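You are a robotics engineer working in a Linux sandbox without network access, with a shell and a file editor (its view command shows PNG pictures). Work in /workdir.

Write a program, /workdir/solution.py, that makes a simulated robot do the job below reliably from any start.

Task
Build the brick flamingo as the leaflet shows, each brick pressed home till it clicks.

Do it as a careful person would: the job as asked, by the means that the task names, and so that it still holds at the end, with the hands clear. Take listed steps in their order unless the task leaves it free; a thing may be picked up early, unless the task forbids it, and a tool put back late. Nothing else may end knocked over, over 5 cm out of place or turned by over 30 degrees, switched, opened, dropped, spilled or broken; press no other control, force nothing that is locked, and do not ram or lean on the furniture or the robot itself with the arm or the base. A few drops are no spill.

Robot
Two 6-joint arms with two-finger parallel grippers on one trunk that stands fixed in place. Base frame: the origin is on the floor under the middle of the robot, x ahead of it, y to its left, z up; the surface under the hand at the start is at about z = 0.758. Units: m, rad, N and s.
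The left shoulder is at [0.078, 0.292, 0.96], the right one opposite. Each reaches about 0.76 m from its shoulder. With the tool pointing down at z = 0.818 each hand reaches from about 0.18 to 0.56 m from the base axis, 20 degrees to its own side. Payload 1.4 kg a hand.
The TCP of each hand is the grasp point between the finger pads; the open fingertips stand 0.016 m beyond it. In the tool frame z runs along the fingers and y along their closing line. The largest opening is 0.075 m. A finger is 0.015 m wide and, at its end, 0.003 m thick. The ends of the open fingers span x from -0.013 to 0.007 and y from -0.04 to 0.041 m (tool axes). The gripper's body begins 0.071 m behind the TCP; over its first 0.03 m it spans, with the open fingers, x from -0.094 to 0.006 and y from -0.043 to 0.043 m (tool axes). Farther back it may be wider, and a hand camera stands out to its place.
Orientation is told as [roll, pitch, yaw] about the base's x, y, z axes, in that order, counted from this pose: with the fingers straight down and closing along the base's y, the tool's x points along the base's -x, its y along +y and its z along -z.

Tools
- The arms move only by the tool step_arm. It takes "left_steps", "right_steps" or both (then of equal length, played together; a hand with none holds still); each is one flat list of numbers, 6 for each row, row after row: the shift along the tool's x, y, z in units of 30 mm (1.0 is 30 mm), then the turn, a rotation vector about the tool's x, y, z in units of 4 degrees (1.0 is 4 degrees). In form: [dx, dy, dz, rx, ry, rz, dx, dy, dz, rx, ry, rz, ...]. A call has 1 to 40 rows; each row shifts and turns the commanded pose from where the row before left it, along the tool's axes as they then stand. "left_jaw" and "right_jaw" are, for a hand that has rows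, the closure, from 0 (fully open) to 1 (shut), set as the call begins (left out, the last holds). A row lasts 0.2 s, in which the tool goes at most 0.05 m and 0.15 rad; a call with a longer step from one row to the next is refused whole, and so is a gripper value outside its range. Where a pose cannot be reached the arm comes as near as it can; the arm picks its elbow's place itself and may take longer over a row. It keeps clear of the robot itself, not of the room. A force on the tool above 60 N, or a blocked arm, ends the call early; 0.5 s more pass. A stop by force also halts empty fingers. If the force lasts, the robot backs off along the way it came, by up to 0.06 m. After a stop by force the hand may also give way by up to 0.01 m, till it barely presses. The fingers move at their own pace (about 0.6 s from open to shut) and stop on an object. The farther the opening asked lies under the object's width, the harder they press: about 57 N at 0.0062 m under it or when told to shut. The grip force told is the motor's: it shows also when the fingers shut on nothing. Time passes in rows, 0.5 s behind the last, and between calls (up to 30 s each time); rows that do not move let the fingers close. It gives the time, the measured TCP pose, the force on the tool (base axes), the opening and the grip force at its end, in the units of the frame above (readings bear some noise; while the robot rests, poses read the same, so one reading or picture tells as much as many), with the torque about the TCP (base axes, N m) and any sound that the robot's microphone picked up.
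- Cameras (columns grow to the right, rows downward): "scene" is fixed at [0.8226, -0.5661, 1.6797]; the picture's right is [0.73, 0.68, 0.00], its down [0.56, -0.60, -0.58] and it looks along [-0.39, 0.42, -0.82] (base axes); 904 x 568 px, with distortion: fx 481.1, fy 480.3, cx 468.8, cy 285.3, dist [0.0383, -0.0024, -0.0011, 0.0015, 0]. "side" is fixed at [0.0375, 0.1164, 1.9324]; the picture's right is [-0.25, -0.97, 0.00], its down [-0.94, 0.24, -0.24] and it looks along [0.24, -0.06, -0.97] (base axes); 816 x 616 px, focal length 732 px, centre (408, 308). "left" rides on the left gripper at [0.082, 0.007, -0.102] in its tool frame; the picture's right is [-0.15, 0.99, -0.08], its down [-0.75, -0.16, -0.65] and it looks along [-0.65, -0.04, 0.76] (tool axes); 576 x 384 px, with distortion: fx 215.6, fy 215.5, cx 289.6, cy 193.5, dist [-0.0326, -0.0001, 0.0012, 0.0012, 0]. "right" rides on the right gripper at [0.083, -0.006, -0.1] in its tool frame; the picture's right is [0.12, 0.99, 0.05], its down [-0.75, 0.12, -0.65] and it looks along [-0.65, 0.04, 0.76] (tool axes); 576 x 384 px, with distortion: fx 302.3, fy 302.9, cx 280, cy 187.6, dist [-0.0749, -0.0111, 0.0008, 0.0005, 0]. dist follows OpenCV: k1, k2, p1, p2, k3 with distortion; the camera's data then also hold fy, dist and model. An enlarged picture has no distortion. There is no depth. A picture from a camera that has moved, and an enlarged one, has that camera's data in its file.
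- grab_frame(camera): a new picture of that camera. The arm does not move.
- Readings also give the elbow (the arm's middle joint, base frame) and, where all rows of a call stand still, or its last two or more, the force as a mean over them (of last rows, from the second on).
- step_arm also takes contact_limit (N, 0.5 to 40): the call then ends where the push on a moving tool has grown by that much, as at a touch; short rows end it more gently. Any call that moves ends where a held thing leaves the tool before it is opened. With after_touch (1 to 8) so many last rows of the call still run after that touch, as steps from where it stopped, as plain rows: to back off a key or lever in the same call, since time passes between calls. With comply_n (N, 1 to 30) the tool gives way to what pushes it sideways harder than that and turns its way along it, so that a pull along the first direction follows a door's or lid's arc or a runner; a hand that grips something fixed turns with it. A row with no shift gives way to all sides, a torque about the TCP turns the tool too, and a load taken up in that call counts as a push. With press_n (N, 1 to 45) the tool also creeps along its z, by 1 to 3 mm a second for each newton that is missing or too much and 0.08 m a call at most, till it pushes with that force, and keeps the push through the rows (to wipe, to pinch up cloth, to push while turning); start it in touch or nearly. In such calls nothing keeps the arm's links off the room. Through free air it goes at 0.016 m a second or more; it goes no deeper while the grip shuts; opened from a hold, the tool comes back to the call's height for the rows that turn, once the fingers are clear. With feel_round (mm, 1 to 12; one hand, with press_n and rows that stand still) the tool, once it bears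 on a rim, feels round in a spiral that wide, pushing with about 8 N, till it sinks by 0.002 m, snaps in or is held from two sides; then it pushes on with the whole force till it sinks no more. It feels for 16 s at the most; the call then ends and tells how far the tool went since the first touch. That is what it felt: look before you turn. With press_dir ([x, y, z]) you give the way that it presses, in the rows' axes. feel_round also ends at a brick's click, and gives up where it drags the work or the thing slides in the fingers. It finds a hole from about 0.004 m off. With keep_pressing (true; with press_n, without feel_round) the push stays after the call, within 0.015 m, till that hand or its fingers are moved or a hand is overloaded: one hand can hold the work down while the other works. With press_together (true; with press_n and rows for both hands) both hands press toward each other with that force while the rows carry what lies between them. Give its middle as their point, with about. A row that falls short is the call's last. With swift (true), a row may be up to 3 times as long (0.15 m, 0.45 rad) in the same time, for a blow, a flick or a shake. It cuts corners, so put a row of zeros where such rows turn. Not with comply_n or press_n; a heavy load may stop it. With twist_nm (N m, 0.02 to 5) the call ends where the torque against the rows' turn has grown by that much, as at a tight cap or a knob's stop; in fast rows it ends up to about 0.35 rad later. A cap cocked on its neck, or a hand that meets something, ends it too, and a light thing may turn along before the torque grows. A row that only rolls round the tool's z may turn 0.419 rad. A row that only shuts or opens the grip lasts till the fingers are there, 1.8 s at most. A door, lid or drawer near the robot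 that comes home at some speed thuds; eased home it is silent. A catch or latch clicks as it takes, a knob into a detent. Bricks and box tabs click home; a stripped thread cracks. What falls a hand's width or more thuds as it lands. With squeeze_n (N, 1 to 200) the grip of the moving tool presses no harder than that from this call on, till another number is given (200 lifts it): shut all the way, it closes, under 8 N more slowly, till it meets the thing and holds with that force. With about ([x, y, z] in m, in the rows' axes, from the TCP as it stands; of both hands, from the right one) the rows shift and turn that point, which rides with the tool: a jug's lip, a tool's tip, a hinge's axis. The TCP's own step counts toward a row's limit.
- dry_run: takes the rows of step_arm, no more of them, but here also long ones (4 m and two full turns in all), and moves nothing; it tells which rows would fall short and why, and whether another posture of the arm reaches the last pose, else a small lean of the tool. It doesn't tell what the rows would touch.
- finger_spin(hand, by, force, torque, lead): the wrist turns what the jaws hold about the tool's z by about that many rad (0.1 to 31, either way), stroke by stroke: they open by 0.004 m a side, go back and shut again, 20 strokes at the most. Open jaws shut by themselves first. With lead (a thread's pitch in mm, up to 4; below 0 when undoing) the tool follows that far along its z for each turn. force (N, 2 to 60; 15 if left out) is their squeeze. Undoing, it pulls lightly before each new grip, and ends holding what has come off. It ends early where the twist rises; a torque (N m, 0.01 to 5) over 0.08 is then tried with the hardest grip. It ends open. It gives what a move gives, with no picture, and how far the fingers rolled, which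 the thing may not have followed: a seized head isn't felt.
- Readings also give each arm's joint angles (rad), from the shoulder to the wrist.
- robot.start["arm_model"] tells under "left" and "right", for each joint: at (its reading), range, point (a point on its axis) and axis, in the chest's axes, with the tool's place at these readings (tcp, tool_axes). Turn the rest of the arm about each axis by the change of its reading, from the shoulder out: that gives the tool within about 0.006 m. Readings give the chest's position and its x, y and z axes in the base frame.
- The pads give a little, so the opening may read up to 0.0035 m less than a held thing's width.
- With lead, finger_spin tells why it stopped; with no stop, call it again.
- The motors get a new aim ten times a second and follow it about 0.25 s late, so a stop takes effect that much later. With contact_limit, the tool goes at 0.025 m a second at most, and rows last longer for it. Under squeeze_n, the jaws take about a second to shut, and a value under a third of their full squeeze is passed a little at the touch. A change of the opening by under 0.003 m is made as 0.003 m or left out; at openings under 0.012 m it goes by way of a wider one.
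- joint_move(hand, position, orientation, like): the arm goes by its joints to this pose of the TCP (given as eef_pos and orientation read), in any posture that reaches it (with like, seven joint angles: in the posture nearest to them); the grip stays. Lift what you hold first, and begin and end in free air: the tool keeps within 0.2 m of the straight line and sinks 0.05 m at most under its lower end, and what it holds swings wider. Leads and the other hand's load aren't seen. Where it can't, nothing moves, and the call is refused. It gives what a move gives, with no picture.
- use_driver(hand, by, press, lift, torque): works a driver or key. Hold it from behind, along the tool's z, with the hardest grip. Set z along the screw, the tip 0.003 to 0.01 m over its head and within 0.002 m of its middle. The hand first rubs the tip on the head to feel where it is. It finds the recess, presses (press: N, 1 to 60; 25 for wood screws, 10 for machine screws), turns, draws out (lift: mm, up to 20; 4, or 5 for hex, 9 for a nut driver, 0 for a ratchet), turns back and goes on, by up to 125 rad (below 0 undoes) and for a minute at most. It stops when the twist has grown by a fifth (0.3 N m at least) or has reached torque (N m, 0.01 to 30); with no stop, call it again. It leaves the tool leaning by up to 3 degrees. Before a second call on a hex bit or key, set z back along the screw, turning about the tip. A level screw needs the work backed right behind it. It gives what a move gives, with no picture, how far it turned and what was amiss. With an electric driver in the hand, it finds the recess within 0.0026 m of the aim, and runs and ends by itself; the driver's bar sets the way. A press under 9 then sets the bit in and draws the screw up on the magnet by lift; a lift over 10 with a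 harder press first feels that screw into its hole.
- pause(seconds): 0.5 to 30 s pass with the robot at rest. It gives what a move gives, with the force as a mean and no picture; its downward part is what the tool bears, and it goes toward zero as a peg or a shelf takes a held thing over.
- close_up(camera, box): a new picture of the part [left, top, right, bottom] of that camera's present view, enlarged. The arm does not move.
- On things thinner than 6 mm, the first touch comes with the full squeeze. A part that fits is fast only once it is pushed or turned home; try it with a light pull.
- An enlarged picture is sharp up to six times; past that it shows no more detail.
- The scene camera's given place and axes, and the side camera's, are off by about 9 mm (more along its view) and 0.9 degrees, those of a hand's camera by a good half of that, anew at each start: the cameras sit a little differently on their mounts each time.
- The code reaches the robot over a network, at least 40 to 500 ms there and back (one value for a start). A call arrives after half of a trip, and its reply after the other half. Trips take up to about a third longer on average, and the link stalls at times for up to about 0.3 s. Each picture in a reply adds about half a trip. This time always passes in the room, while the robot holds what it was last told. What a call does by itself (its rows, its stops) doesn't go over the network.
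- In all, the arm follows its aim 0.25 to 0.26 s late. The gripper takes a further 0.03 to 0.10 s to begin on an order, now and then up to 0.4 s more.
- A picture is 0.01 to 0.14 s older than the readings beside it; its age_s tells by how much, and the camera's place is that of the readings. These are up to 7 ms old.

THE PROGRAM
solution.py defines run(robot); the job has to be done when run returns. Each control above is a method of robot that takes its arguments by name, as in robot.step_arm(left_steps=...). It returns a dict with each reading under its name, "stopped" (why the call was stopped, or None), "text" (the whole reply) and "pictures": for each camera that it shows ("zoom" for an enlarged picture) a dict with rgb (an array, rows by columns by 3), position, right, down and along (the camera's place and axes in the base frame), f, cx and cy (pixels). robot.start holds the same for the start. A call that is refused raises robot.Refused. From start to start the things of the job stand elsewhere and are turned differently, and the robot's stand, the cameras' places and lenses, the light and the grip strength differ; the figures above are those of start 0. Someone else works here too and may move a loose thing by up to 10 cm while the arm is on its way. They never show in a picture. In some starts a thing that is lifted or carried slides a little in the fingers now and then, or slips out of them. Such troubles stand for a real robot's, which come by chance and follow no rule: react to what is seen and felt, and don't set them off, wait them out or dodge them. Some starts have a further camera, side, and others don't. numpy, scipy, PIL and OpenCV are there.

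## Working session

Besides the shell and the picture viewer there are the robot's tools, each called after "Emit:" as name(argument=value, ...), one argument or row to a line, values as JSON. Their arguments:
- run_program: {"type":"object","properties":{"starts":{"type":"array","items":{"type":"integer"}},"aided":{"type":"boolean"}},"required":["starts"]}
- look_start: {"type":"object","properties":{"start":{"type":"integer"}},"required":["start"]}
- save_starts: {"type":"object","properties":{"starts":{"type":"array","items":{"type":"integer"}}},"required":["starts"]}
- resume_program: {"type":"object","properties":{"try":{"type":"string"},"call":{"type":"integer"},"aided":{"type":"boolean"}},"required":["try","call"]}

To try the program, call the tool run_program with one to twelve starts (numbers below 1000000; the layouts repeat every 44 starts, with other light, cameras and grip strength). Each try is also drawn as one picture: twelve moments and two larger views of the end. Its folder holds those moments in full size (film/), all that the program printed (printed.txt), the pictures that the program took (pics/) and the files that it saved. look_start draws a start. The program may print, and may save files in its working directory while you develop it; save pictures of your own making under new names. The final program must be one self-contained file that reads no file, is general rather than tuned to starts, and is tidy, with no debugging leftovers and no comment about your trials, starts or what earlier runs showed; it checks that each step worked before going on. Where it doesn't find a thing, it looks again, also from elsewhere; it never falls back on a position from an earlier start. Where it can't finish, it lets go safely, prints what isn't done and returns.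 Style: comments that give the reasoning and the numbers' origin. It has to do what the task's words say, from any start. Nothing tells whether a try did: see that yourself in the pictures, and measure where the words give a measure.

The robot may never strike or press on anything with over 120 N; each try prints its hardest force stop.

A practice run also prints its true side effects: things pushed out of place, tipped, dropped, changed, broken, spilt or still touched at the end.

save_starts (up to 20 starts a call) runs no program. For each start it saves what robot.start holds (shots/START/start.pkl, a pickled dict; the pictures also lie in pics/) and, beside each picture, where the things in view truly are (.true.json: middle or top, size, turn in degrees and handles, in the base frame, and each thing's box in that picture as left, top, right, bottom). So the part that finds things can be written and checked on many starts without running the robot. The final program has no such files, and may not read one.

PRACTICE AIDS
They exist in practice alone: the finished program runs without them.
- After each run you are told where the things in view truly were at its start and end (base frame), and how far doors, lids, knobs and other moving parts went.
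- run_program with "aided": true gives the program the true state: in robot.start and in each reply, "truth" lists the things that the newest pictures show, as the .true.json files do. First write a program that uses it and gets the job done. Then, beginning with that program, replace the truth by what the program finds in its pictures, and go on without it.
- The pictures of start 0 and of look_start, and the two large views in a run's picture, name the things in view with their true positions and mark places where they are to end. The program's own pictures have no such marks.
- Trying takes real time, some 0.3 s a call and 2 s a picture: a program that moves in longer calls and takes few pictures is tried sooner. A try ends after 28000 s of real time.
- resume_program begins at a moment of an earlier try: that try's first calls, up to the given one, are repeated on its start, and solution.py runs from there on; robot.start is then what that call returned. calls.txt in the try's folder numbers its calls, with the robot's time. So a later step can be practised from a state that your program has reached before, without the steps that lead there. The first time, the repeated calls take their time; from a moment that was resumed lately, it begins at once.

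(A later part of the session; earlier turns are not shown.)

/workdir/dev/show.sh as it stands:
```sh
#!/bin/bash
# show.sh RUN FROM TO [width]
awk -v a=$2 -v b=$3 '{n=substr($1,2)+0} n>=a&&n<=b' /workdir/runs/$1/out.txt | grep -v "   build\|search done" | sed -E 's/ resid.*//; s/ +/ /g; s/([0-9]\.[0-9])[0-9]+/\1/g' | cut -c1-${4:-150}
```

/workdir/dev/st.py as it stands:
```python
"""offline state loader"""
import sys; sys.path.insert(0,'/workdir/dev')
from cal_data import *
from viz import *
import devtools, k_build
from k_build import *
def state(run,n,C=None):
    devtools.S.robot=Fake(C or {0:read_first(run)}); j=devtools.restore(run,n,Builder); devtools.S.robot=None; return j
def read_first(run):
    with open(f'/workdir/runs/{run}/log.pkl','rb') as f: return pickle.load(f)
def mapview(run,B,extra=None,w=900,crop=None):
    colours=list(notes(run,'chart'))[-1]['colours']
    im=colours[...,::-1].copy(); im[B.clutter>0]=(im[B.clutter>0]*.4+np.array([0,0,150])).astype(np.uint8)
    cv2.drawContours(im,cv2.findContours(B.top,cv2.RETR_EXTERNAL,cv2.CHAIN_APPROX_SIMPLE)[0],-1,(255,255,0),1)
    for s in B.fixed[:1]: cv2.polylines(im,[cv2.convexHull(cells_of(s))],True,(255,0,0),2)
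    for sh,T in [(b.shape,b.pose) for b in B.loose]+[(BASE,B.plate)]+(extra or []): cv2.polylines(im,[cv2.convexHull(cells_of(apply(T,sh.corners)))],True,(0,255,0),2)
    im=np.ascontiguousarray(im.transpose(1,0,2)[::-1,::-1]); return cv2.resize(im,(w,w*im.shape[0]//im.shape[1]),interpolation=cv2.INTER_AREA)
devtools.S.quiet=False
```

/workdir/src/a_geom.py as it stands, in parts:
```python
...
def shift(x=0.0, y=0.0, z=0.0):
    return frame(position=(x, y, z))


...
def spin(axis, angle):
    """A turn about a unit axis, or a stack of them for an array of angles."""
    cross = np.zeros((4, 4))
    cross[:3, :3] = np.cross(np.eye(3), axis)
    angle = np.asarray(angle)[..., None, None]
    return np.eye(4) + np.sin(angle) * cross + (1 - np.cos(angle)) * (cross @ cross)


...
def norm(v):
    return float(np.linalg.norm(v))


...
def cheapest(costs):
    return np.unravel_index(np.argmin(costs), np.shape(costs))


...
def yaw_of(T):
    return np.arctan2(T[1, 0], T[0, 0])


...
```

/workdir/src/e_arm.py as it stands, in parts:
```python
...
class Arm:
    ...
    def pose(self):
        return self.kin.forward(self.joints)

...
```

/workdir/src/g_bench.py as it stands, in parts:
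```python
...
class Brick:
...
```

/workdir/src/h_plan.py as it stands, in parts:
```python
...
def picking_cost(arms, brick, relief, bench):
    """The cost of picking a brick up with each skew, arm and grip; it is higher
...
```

View /tmp/m.png

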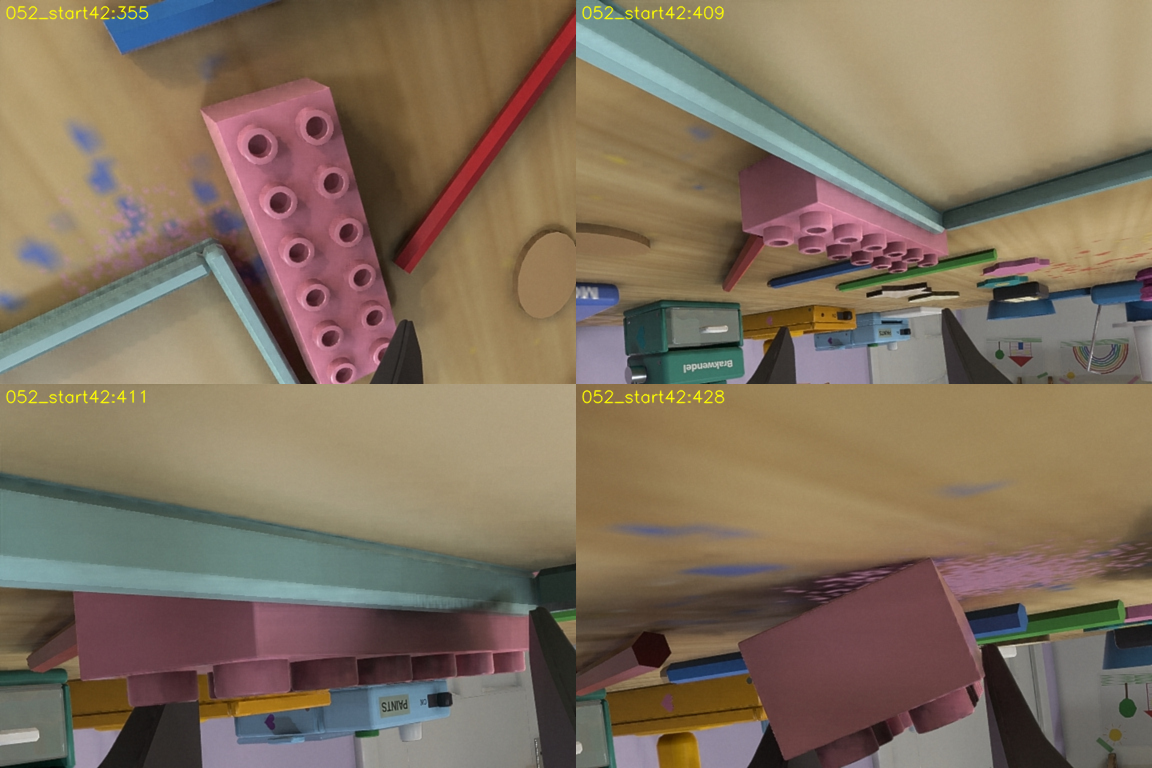

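```bash
cd /workdir && cat src/g_bench.py | sed -n 1,204p; grep -n "class Finger" -A14 src/b_shapes.py; grep -n "TOUCH =" src/*.py
```

```text
from f_calib import *


# ----------------------------------------------------------------------------
# What stands on the table, and the room that a hand needs
# ----------------------------------------------------------------------------

CELL = 1.25 * MM                # of the maps of the work area
MAP_SIZE = np.round((WORK_AREA[1] - WORK_AREA[0]) / CELL).astype(int)
CLUTTER_HEIGHT = 15 * MM        # tray rims, pencils and the like
# Room taken by the gripper's rack and motor (tool axes), from its data sheet and pictures.
GRIPPER_BODY = Convex(lattice([-0.11, 0.014], [-0.075, 0.075], [-0.3, -0.04]))


def cells_of(points):
    return np.rint((points[..., :2] - WORK_AREA[0]) / CELL).astype(np.int32)


def read_map(chart, points):
    cells = np.clip(cells_of(points), 0, MAP_SIZE - 1)
    return chart[cells[..., 1], cells[..., 0]]


def blank_map(value=0, kind=np.uint8):
    return np.full(MAP_SIZE[::-1], value, kind)


def paint(chart, corners, value, margin=0.0):
    hull = cv2.convexHull(cells_of(corners))
    cv2.fillConvexPoly(chart, hull, value)
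    if margin:
        cv2.polylines(chart, [hull], True, value, int(2 * margin / CELL))
    return chart


def tidied(mask, cracks, specks):
    """The mask without the cracks, and then the specks, under so many cells wide."""
    closed = cv2.morphologyEx(mask, cv2.MORPH_CLOSE, np.ones((cracks, cracks)))
    return cv2.morphologyEx(closed, cv2.MORPH_OPEN, np.ones((specks, specks)))


def without_dabs(mask, size):
    """Marks under this size are paint on the table, or shadows."""
    _, labels, boxes, _ = cv2.connectedComponentsWithStats(mask)
    return mask * (boxes[:, 2:4].max(1) * CELL >= size)[labels]


def tint_edges(rgb, width):
    """Wood grain and shadows change the brightness; things change the hue, too."""
    tint = 1.15 * np.log(rgb + 10) - np.log(rgb.mean(2, keepdims=True) + 10)
    return np.uint8(cv2.morphologyEx(tint, cv2.MORPH_GRADIENT, np.ones((width, width))).max(2) > 0.085)


def places_of(rows, columns, height):
    """The points of the room over a block of a map's cells."""
    y, x = np.mgrid[rows, columns] * CELL
    return np.float32(np.dstack([x, y, 0 * x]) + np.r_[WORK_AREA[0], height])


def distance_map(taken):
    return cv2.distanceTransform(np.uint8(taken == 0), cv2.DIST_L2, 5) * CELL


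def clearance(relief, placed):
    """For each set of points, how high the lowest one stays over what lies under it."""
    return (placed[..., 2] - read_map(relief, placed)).min(-1)


def hidden(relief, eyes, target):
    """For each eye, whether something higher than a brick stands between it and the target."""
    sight = np.linspace(target, eyes, 40)
    behind = np.maximum(sight[..., 2], target[2] + 35 * MM) < read_map(relief, sight)
    return (behind | (near_trunk(sight) > 0.4)).any(0)


def clear_part(arm, picture):
    """A mask of the pixels at which a hand's camera sees past the hand."""
    pixels = lattice(*[np.arange(2, n, 4) for n in picture.size[::-1]])[:, ::-1]
    ahead = apply(arm.mount, picture.rays(pixels))
    clear = picture.inside(pixels, 4)
    for solid in (Jaws(arm.gap), GRIPPER_BODY):
        clear &= ~solid.hides(ahead, arm.mount[:3, 3])
    return cv2.resize(cv2.erode(np.uint8(clear).reshape(len(range(2, picture.size[1], 4)), -1), np.ones((5, 5))),
                      tuple(picture.size))


def find_leaflet(views, table):
    """The leaflet as a staircase of boxes. It is an A3 sheet that leans back on
    a stand, and it is where the pictures are paler inside such a rim than outside."""
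    half, height, slope = 0.21, 0.297, 65 * DEG

    def rim(inset):
        points = np.vstack([lattice([inset, height - inset], np.linspace(-0.18, 0.18, 8), [0]),
                            lattice(np.linspace(0.03, 0.26, 6), [inset - half, half - inset], [0])])
        return np.float32(apply(spin(EY, -slope), points))

    def contrast(stands):
        total = 0
        for picture, clear in views:
            pale = np.log(10 + cv2.morphologyEx(picture.smooth(0.8).min(2), cv2.MORPH_CLOSE, np.ones((5, 5))))
            inner, outer = (picture.project(apply(np.float32(inv(picture.camera) @ stands), rim(inset)))
                            for inset in (12 * MM, -12 * MM))
            total += (np.clip(sample(pale, inner) - sample(pale, outer), -0.25, 0.25)
                      * sample(clear, inner) * sample(clear, outer)).sum(1)
        return total

    stands = np.array([shift(*place) for place in lattice(np.arange(0.44, 0.8, 0.01), np.arange(-0.3, 0.3, 0.012), [table])])
    rows = [stands @ spin(EZ, yaw * DEG) for yaw in range(-30, 31, 3)]
    scores = np.array([contrast(row) for row in rows])
    stand = np.vstack(rows)[scores.argmax()]
    trace("leaflet", stand[:2, 3] / MM, yaw_of(stand) / DEG, scores.max(), scores[:, np.linalg.norm(stands[:, :3, 3] - stand[:3, 3], axis=1) > 0.05].max())  # DEV
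    return [apply(stand, lattice([(top - 0.02) / np.tan(slope), 0.25], [-half - 0.01, half + 0.01], [top]))
            for top in np.arange(0.02, 0.29, 0.02)]


class Brick:
    def __init__(self, shape, pose):
        self.shape, self.pose = shape, pose
        self.approached = False                # whether its sides have been seen from between the fingers


class Bench:
    """What is known about the table."""

    def __init__(self):
        self.table = 0.758                     # the robot's data give it to a centimetre
        self.plate = None
        self.built = FLAMINGO[:1]
        self.loose = []
        self.tried = []                        # tool poses that have not got the present step done
        self.clutter, self.seen_closely = blank_map(), blank_map()
        self.eyes, self.seen_from = [], blank_map()     # the camera place behind each mapped cell
        self.top = blank_map(1)                # where there surely is table underneath
        # Till the table is surveyed, the hands stay high and near the robot.
        self.fixed = [lattice([0, 1], [-1, 1], [self.table + 0.09]), lattice([0.58, 1], [-1, 1], [self.table + 0.35])]

    def things(self, without=(), parts=None, plate=None):
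        """(shape, frame) of the loose bricks and the model; other parts or another plate show what is to come."""
        plate = self.plate if plate is None else plate
        things = [(brick.shape, brick.pose) for brick in self.loose if brick not in without]
        if plate is not None:
            things += [(shape, plate @ slot) for shape, slot in (self.built if parts is None else parts)]
        return things

    def relief(self, without=(), margin=0.0, parts=None, plate=None):
        """A map of the heights of everything known."""
        solids = self.fixed + [solid for shape, T in self.things(without, parts, plate) for solid in shape.solids(T)]
        chart = blank_map(self.table, np.float32)
        for corners in sorted(solids, key=lambda corners: corners[:, 2].max()):
            paint(chart, corners, float(corners[:, 2].max()), margin)
        return chart

    def chart(self, views):
        """Map the leaflet and the low clutter from wide pictures, each with its clear part."""
        places = places_of(*map(slice, MAP_SIZE[::-1]), self.table + 6 * MM)
        nearest = blank_map(9, np.float32)
        colours = np.zeros(places.shape, np.float32)  # DEV
        for picture, clear in views:
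            ahead = apply(np.float32(inv(picture.camera)), places)
            pixels, distance = picture.project(ahead), np.linalg.norm(ahead, axis=2)
            better = (distance < nearest) & (sample(clear, pixels) > 0)
            edges = tint_edges(sample(picture.smooth(0.8), pixels), 5)
            nearest[better], self.clutter[better], self.seen_from[better] = distance[better], edges[better], len(self.eyes)
            colours[better] = sample(picture.smooth(0.8), pixels)[better] + 10  # DEV
            self.eyes.append(picture.camera[:3, 3])
        self.fixed = find_leaflet(views, self.table)
        keep("chart", colours=np.uint8(np.clip(colours - 10, 0, 255)))  # DEV

    def chart_round(self, brick, picture, clear):
        """Map more finely, from a close picture, what the fingers would meet beside a brick."""
        corners = cells_of(brick.pose[:3, 3] + np.outer([-1, 1], brick.shape.reach + 32 * MM))
        block = tuple(slice(*ends) for ends in np.clip(corners, 0, MAP_SIZE).T[::-1])
        ahead = apply(inv(picture.camera), places_of(*block, brick.pose[2, 3] + 10 * MM))
        pixels, cell = picture.project(ahead), CELL * picture.f / ahead[..., 2].mean()

        def hidden_by(things, margin):
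            mask = np.zeros_like(clear)
            for shape, T in things:
                outline = picture.project(np.vstack(shape.solids(inv(picture.camera) @ T))).clip(-9999, 9999)
                cv2.fillConvexPoly(mask, cv2.convexHull(np.int32(outline)), 1)
            return cv2.dilate(sample(mask, pixels), np.ones((2 * round(margin / CELL) + 1,) * 2))

        own, others = hidden_by([(brick.shape, brick.pose)], 2.5 * MM), hidden_by(self.things([brick]), 8 * MM)
        seen = sample(clear, pixels) & ~others & ~own
        found = without_dabs(tidied(tint_edges(sample(picture.smooth(cell / 2), pixels), 3) & seen, 7, 3), 28 * MM)
        seen |= paint(blank_map(), apply(brick.pose, brick.shape.corners), 1, 2.5 * MM)[block]
        self.clutter[block] = np.where(seen, found, self.clutter[block])
        self.seen_closely[block] |= seen

    def take_stock(self):
        """Bricks and plate will move, so they come off the clutter map. The
        table is convex, so it lies under everything between them."""
        things, covered = self.things(), blank_map()
        for shape, T in things:
            eye, corners = self.eyes[read_map(self.seen_from, T[:3, 3])], np.vstack(shape.solids(T))
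            shadow = eye + (corners - eye) * (self.table + 6 * MM - eye[2]) / (corners[:, 2:] - eye[2])
            paint(covered, shadow, 1, 9 * MM)
        self.clutter = np.where(self.seen_closely, self.clutter, without_dabs(tidied(self.clutter & ~covered, 5, 7), 18 * MM))
        self.top = paint(blank_map(), np.vstack([apply(T, shape.sole) for shape, T in things]), 1)

    def free_room(self, relief):
        """A map of the distance to the nearest thing or the table's known end."""
        return distance_map((relief > self.table + MM) | (self.clutter > 0)
                            | (distance_map(self.top) > 10 * MM))
149:class Finger:
150-    """One finger in the tool's axes, with its pad in the plane y = 0."""
151-
152-    # Measured in the hand cameras' pictures (mm): the outline that they see,
153-    # up the outer edge, over the tip and down the pad's far edge ...
154-    OUTLINE = [(5.5, 7.5, -7), (6.3, 2.9, 16), (6.3, 0, 16), (-4.8, 0, 16), (-18.6, 0, 0), (-39, 1.8, -20)]
155-    # ... and cross-sections as (z, far x, thickness); the near side is at x = 6.5.
156-    SECTIONS = [(16, -5, 3), (-7, -26, 8), (-40, -66, 26)]
157-
158-    def __init__(self, side):
159-        nodes = np.array(self.OUTLINE) * [MM, side * MM, MM]
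160-        edges = [straight_edge(a, b) for a, b in zip(nodes, nodes[1:])]
161-        self.points, self.tangents = (np.vstack(part) for part in zip(*edges))
162-        rings = [[(x, y, z + 0.5) for x in (7, far - 0.5) for y in (-0.3, thick + 0.5)]
163-                 for z, far, thick in self.SECTIONS]
src/j_join.py:10:TOUCH = 3.0               # N; enough to rest on something
```

```bash
cd /workdir && cat > /tmp/b.py <<'E'
import sys; sys.path.insert(0,'/workdir/dev')
from st import *
np.set_printoptions(precision=1,suppress=True,linewidth=170)
j=state('052_start42',353); B=j.bench
b=[b for b in B.loose if b.shape.name=='pink 2x6 brick'][0]
print(b.pose[:3,3],yaw_of(b.pose)/DEG, j.arms[0].kin.base)
im=mapview('052_start42',B,w=2400); print(im.shape); cv2.imwrite('/tmp/map.png',im)
relief=B.relief([b]); keepc=B.clutter.copy()
for cl in (0,1):
  B.clutter=keepc*cl
  print('clutter',cl)
  for dx in (0,-15,-30,-45,-60):
    row=[]
    for dy in (-45,-30,-15,0,15,30,45,60,75):
        T=shift(dx*MM)@b.pose@spin(EZ,dy*DEG)
        c=picking_cost(j.arms,Brick(b.shape,T),relief,B); s,w,i=cheapest(c)
        row.append('%5.1f/%d/%2.0f'%(c.min(),s,GRIPS[b.shape].lean[i]/DEG))
    print(dx,' '.join(row))
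E
python3 /tmp/b.py; dev/show.sh 052_start86 307 375 150 | grep -v "down\|left brick"
```

```text
[0.7 0.3 0.8] -102.70845076289812 [0.1 0.3 1. ]
(1230, 2400, 3)
clutter 0
0   2.6/0/45   3.6/0/51   8.1/2/30   inf/0/38   inf/0/38   inf/0/38   9.4/2/45   3.8/0/51   2.7/0/45
-15   2.3/0/38   2.9/0/45   7.6/2/20  11.1/5/51   inf/0/38  11.5/6/51   7.7/1/30   3.1/0/45   2.4/0/38
-30   2.0/0/38   2.5/0/45   7.5/2/20  10.3/5/45   inf/0/38  10.7/6/45   7.3/1/20   2.6/0/45   2.1/0/38
-45   1.9/0/30   2.1/0/38   2.1/0/38   7.4/2/20  10.2/5/38   9.3/2/38   7.1/1/10   2.3/0/38   1.9/0/30
-60   1.6/0/30   1.9/0/30   1.7/0/30   6.9/2/10   9.4/5/30   7.0/1/10   1.9/0/38   2.0/0/38   1.6/0/30
clutter 1
0   2.7/0/45   4.8/0/51  11.6/5/51   inf/0/38   inf/0/38   inf/0/38   9.4/2/45   4.7/0/51   2.7/0/45
-15   2.5/0/38   3.2/0/45   8.2/2/30  11.1/5/51   inf/0/38  11.5/6/51   8.4/1/30   3.3/0/51   2.5/0/45
-30   2.0/0/38   2.5/0/45   7.7/2/10  10.5/5/45   inf/0/38  11.0/6/45   8.1/2/38   3.5/0/51   2.7/0/45
-45   2.1/0/30   2.5/0/38   2.5/0/38   7.5/2/20  14.4/5/38   9.6/2/45   7.1/1/10   2.4/0/38   2.1/0/38
-60   1.7/0/30   2.1/0/30   1.8/0/20   7.2/2/ 0  10.4/5/30   7.0/1/ 0   2.2/0/38   2.0/0/38   1.8/0/30
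#307 left [0.2 -0.4 1.1 -0.0 -0.1 0.1]
#307 BUILT 5
#307 -- state, built 5 t 737 cpu 48.1
#307 plan (46)
#307 rake left pink 2x6 brick [711 341 759] [-21 -21 0.0] [0.0 1.2 -0.7 -1.0 -0.1 -1.7]
#309 again pink 2x6 brick 0.7 True [0.8 -2.4 -0.0] 0.7 () 293
#316 settled [-0.3 0.4 0.3]
#317 hooked [-0.9 0.2 -1.8]
#324 again pink 2x6 brick 0.8 True [5.5 12 1.3] 0.7 ((pink 2x6 brick 340)) 357
#324 -- state, built 5 t 769 cpu 52.6
#324 plan (43.9)
#324 rake left pink 2x6 brick [696 330 759] [0.0 30 0.0] [0.0 1.1 -0.5 -1.0 0.2 2.0]
#326 again pink 2x6 brick 0.8 True [-1.4 3.8 -1.7] 0.5 () 321
#333 settled [0.5 -0.2 0.0]
#334 hooked [0.7 1.8 0.8]
#341 again pink 2x6 brick 0.8 True [1.2 -10 1.3] 0.6 ((pink 2x6 brick 373)) 373
#341 -- state, built 5 t 807 cpu 57.4
#341 plan (28.1)
#341 pick left pink 2x6 brick [695 352 759] lean [51] twist 28 pad [-8.0 0.0 23] [-0.0 1.3 -1.0 -0.9 0.7 0.7]
#343 again pink 2x6 brick 0.6 False [6.9 2.3 4.9] 1.1 () 176
#343 hindrance 3.1 -0
#343 INTERRUPTED the pink 2x6 brick lies otherwise than was thought
#345 -- state, built 5 t 818 cpu 60.6
#345 plan (inf)
#345 rake left pink 2x6 brick [702 354 764] [-26 -15 0.0] [0.3 1.2 -0.6 -1.4 -0.6 1.1]
#347 again pink 2x6 brick 0.8 True [-6.0 -5.4 -6.5] 1.1 () 324
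#352 settled [0.7 -0.1 0.6]
#353 hooked [0.0 2.3 1.0]
#360 again pink 2x6 brick 0.8 True [16 12 -0.0] 1.5 ((pink 2x6 brick 318)) 318
#360 -- state, built 5 t 853 cpu 64.7
#360 plan (28.3)
#360 pick left pink 2x6 brick [685 346 758] lean [51] twist 28 pad [32 -0.0 23] [-0.1 1.3 -0.9 -0.8 0.7 0.9]
#362 again pink 2x6 brick 0.6 False [-1.3 2.4 3.7] 0.7 () 178
#368 settled [-0.6 -0.7 1.9]
#369 gently 31.1 [2.2 1.1 5.4]
#372 hold 0.7 [3.9 -0.2 -6.2 -1.3 -0.6 0.0] 30.4
#372 deliver [inf inf] 8.2
#372 put left pink 2x6 brick [570 252 760] -120
#374 hold 0.7 [0.0 -0.0 -0.1 -0.1 -0.0 -0.0] 30.4
#375 landed [0.6 -0.6 2.3 0.1 -0.1 -0.1]
```

```bash
cd /workdir && python3 -c "
import cv2
im=cv2.imread('/tmp/map.png'); cv2.imwrite('/tmp/map2.png',im[0:800,300:1300])"
```

```text
(no output)
```

View /tmp/map2.png

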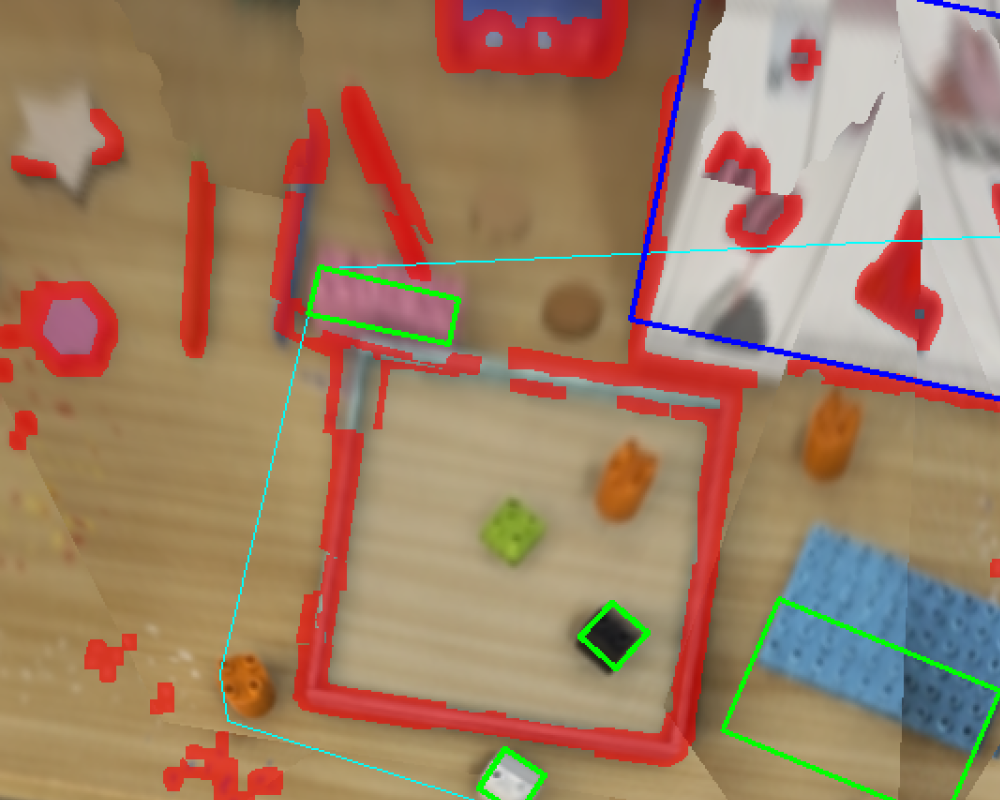

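```bash
cd /workdir && cat > /tmp/se.py <<'E'
import glob,re,numpy as np
rows=[]
for f in sorted(glob.glob('/workdir/runs/04[2-9]*/out.txt')+glob.glob('/workdir/runs/05*/out.txt')):
    cur=None
    for l in open(f):
        l=re.sub(r' +',' ',l.strip())
        m=re.match(r'#(\d+) pick (\w+) (.*?) \[.*lean \[(.*?)\] twist (\S+)',l)
        if m: cur=[f.split('/')[3]+' #%s %s lean %.0f tw %.0f:'%(m[1],m[3],float(m[4]),float(m[5])),[],0]
        elif cur:
            if ' settled' in l and 'top' not in l:
                v=np.array(re.findall(r'-?[\d.]+',l.split('settled')[1]),float); cur[2]=np.linalg.norm(v); cur[1].append('s%s'%v.round(1))
            elif 'gently' in l:
                v=np.array(re.findall(r'-?[\d.]+',l.split('gently')[1]),float); cur[1].append('g%s'%v.round(1))
            elif ' hold ' in l or 'INTERRUPTED' in l:
                cur[1].append('h '+l.split()[-1][:4] if ' hold ' in l else 'INT'); rows.append(cur); cur=None
print(len(rows))
for r in sorted(rows,key=lambda r:-r[2])[:22]: print(r[0],' '.join(r[1]))
print()
for r in rows:
    if sum(x.startswith('g') for x in r[1])>1: print(r[0],' '.join(r[1]))
E
python3 /tmp/se.py | sed -E 's/ +/ /g' | cut -c1-200; grep -h -A2 "on plate" runs/04[4-9]*/out.txt runs/05*/out.txt | grep "on plate\|pinched" | sed -E 's/ +/ /g; s/([0-9]\.[0-9])[0-9]+/\1/g' | head -30; grep -n "STUD_RADIUS\b.*=\|STUD_HEIGHT.*=\|SLOPE_LIP.*=\|PITCH =" src/b_shapes.py; grep -n "FINGER_ROOM\|\.wall\|\.width" src/*.py | cut -c1-170
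```

```text
1305
044_start178 #506 pink round brick lean 20 tw 0: s[ 2.8 -0.2 16. ] INT
052_start42 #407 pink 2x6 brick lean 51 tw 28: s[ -6.2 -1.6 -12. ] g[54.2 -5. 1.6 -9.5] g[55. -6. 3.7 -9.3] g[ 49.1 -9.7 3.4 -12. ] h 33.5
042_start153 #1025 pink 2x2 plate lean 30 tw 0: s[-0.9 -0.2 11. ] INT
044_start178 #496 pink round brick lean 10 tw 0: s[ 4.5 -2. 9.7] INT
042_start152 #473 pink round brick lean 20 tw 0: s[-4.3 5. -8. ] g[31.5] h 30.8
050_start241 #794 pink 2x2 plate lean 10 tw 0: s[-2. -0.1 10. ] INT
050_start243 #651 black slope lean 30 tw 0: s[ 3.9 -2.8 8.8] INT
043_start153 #725 pink 2x2 plate lean 10 tw 0: s[ 0.6 -0.1 10. ] INT
045_start190 #160 orange round brick lean 0 tw 0: s[-5.7 5.3 -6.2] g[31.1 -5.5 5.3 -7.5] h 30.7
042_start153 #1015 pink 2x2 plate lean 10 tw 0: s[-0.8 1. 9.8] INT
048_start200 #382 white slope lean 51 tw 14: s[ 5.7 -0.5 7.6] INT
045_start195 #415 pink round brick lean 10 tw 0: s[-4.4 4.6 -6. ] g[31.3 -2.9 6.3 -6.1] h 30.9
044_start176 #481 red slope lean 20 tw 0: s[ 1.9 -3.7 6.9] INT
045_start195 #661 black slope lean 0 tw 0: s[-6.1 -3.3 -3.5] g[31.5 -6.8 -3.1 -5.7] h 30.9
044_start165 #375 white slope lean 20 tw 0: s[ 4.7 -0.1 5.8] g[24.8 4.4 0.3 9.2] INT
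050_start288 #549 white slope lean 25 tw 15: s[-2.2 0.3 7.1] INT
044_start177 #232 orange round brick lean 0 tw 0: s[6.1 0.7 3.2] g[31.3 6.9 0.4 3.7] h 30.6
045_start191 #601 white 1x2 brick lean 10 tw 0: s[-5.7 -1.8 -3.3] g[15.5 -7.3 -1.6 -6.1] h 14.6
045_start192 #326 white slope lean 10 tw 0: s[-5.6 2.1 -3.2] g[31.5 -6. 2.8 -3.3] h 30.8
045_start191 #582 white 1x2 brick lean 10 tw 0: s[-3.9 -2. -4.5] g[15.5 -5.7 -2.7 -7.6] h 14.8
045_start193 #270 pink 2x6 brick lean 0 tw 0: s[-3.2 -0.8 -5.3] g[31.4 -1.5 -0.1 -4.9] h 31.1
044_start178 #522 pink round brick lean 0 tw 0: s[-0.6 0.6 5.7] g[31.9 0. 2. 8.9] h 31.2

042_start149 #443 red slope lean 0 tw 0: s[ 0.1 -1. 0.5] g[37.4] g[37.4] g[37.7] g[37.4] g[37.4] g[37.1] INT
042_start149 #484 red slope lean 0 tw 0: s[0.2 0. 1. ] g[37.3] g[37.4] g[37.1] g[37.2] g[37.4] g[37.4] INT
042_start149 #545 red slope lean 0 tw 0: s[-0.6 0.4 0.9] g[37.3] g[37.3] g[37.2] g[37.4] g[37.4] g[31.1] h 30.8
050_start209 #248 orange round brick lean 0 tw 0: s[-1.2 -0.4 -0.4] g[39.5 -1. 0.1 -1. ] g[32. 1. 0.4 2. ] h 30.9
052_start42 #407 pink 2x6 brick lean 51 tw 28: s[ -6.2 -1.6 -12. ] g[54.2 -5. 1.6 -9.5] g[55. -6. 3.7 -9.3] g[ 49.1 -9.7 3.4 -12. ] h 33.5
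#113 on plate [-0.1 -0.1 -0.1 -0.0 -0.0 0.1]
#114 pinched 40.6 [-0.3 -0.3 -0.1 0.0 -0.1 -0.0]
#160 on plate [0.5 1.1 -0.4 -0.4 -0.0 -0.2]
#161 pinched 40.5 [-0.6 0.9 -0.2 -0.1 -0.0 -0.3]
#107 on plate [-0.0 -1.1 -0.3 -0.1 -0.0 0.0]
#108 pinched 40.4 [0.0 -1.2 -0.4 0.0 -0.0 0.0]
#143 on plate [-1.8 -0.8 0.7 0.1 -0.4 -0.2]
#144 pinched 40.8 [-1.9 -0.3 0.9 0.1 -0.2 -0.1]
#115 on plate [0.8 -0.4 -0.2 0.0 -0.1 -0.1]
#116 pinched 40.5 [0.7 -0.9 0.3 0.2 0.0 -0.1]
#108 on plate [-0.4 -1.3 -1.4 0.3 -0.2 -0.0]
#109 pinched 38 [-0.8 -0.4 -1.1 0.0 -0.2 -0.1]
#629 on plate [-0.6 0.8 1.1 0.1 -0.4 -0.1]
#630 pinched 40.5 [-1.0 0.5 1.1 0.0 -0.6 -0.2]
#434 on plate [0.5 -0.1 -0.2 0.0 -0.0 -0.1]
#435 pinched 40.3 [0.1 -0.3 -0.5 0.0 -0.0 -0.1]
#118 on plate [1.0 -0.1 1.4 0.0 -0.1 -0.0]
#119 pinched 40.6 [1.1 -1.0 1.2 0.2 -0.1 -0.0]
#136 on plate [-0.9 -0.1 -0.9 0.2 -0.0 -0.1]
#137 pinched 40.6 [0.6 0.8 -0.4 -0.0 0.0 -0.0]
#120 on plate [0.1 0.4 0.3 -0.3 0.0 -0.0]
#121 pinched 40.6 [-1.1 -0.2 0.1 -0.2 0.0 -0.1]
9:PITCH = 16 * MM
14:STUD_HEIGHT = 4.2 * MM
15:STUD_RADIUS = 4.8 * MM
18:SLOPE_LIP = 7.1 * MM           # upright rim at the foot of a slope
src/h_plan.py:9:FINGER_ROOM = 7 * MM                  # the open fingers stand this far off a brick's sides
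src/h_plan.py:28:        self.width = (2 * shape.half[across.argmax(1)] + 30 * MM * np.tan(self.skew)).round(3)
src/h_plan.py:30:            self.width[:], self.skew[:] = width, 0
src/h_plan.py:32:        self.wall = np.where((shape.form == "slope" and not width) & (across.argmax(1) == 0), SLOPE_LIP, shape.height)
src/h_plan.py:97:    return width - 2 * MM, width + 2 * FINGER_ROOM + 3 * MM
src/h_plan.py:110:    for width in np.unique(grips.width):
src/h_plan.py:111:        chosen = np.isfinite(cost) & (grips.width == width)
src/h_plan.py:134:    cost += 3 * (grips.wall < grips.shape.height)
src/h_plan.py:171:    cost[:, (grips.lean > 35 * DEG) | (grips.skew > 5 * DEG) | (grips.wall < shape.height)] = np.inf
src/h_plan.py:303:    return Grips(shape, frames, RAKE_GAP - 2 * FINGER_ROOM)
src/h_plan.py:328:        along = Grips(shape, inv(brick.pose) @ way @ hook, hooks.width[0])
src/k_build.py:28:        self.go_near(arm, arm.above(planned @ grip, approach_height(planned @ grip)), span + 2 * FINGER_ROOM)
src/k_build.py:59:        (width, span), wall = both.width, both.wall[0]
src/k_build.py:67:                arm.grip(span + 2 * FINGER_ROOM)
src/k_build.py:142:        self.reach_for(arm, brick, shift(z=HOVER) @ hook, RAKE_GAP - 2 * FINGER_ROOM)
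src/k_build.py:188:        self.leave_brick(arm, brick.shape, brick.pose, 2 * FINGER_ROOM)
src/k_build.py:210:        self.let_go(arm, 5 * MM if shape is GREEN_PLATE else 2 * FINGER_ROOM, lambda: self.model_rise(arm))
src/k_build.py:303:        arm, grip, gap = self.arms[which], grips.frames[index], grips.width[index] + 3 * MM
src/k_build.py:316:            arm.grip(grips.width[index] - 4 * MM)
```

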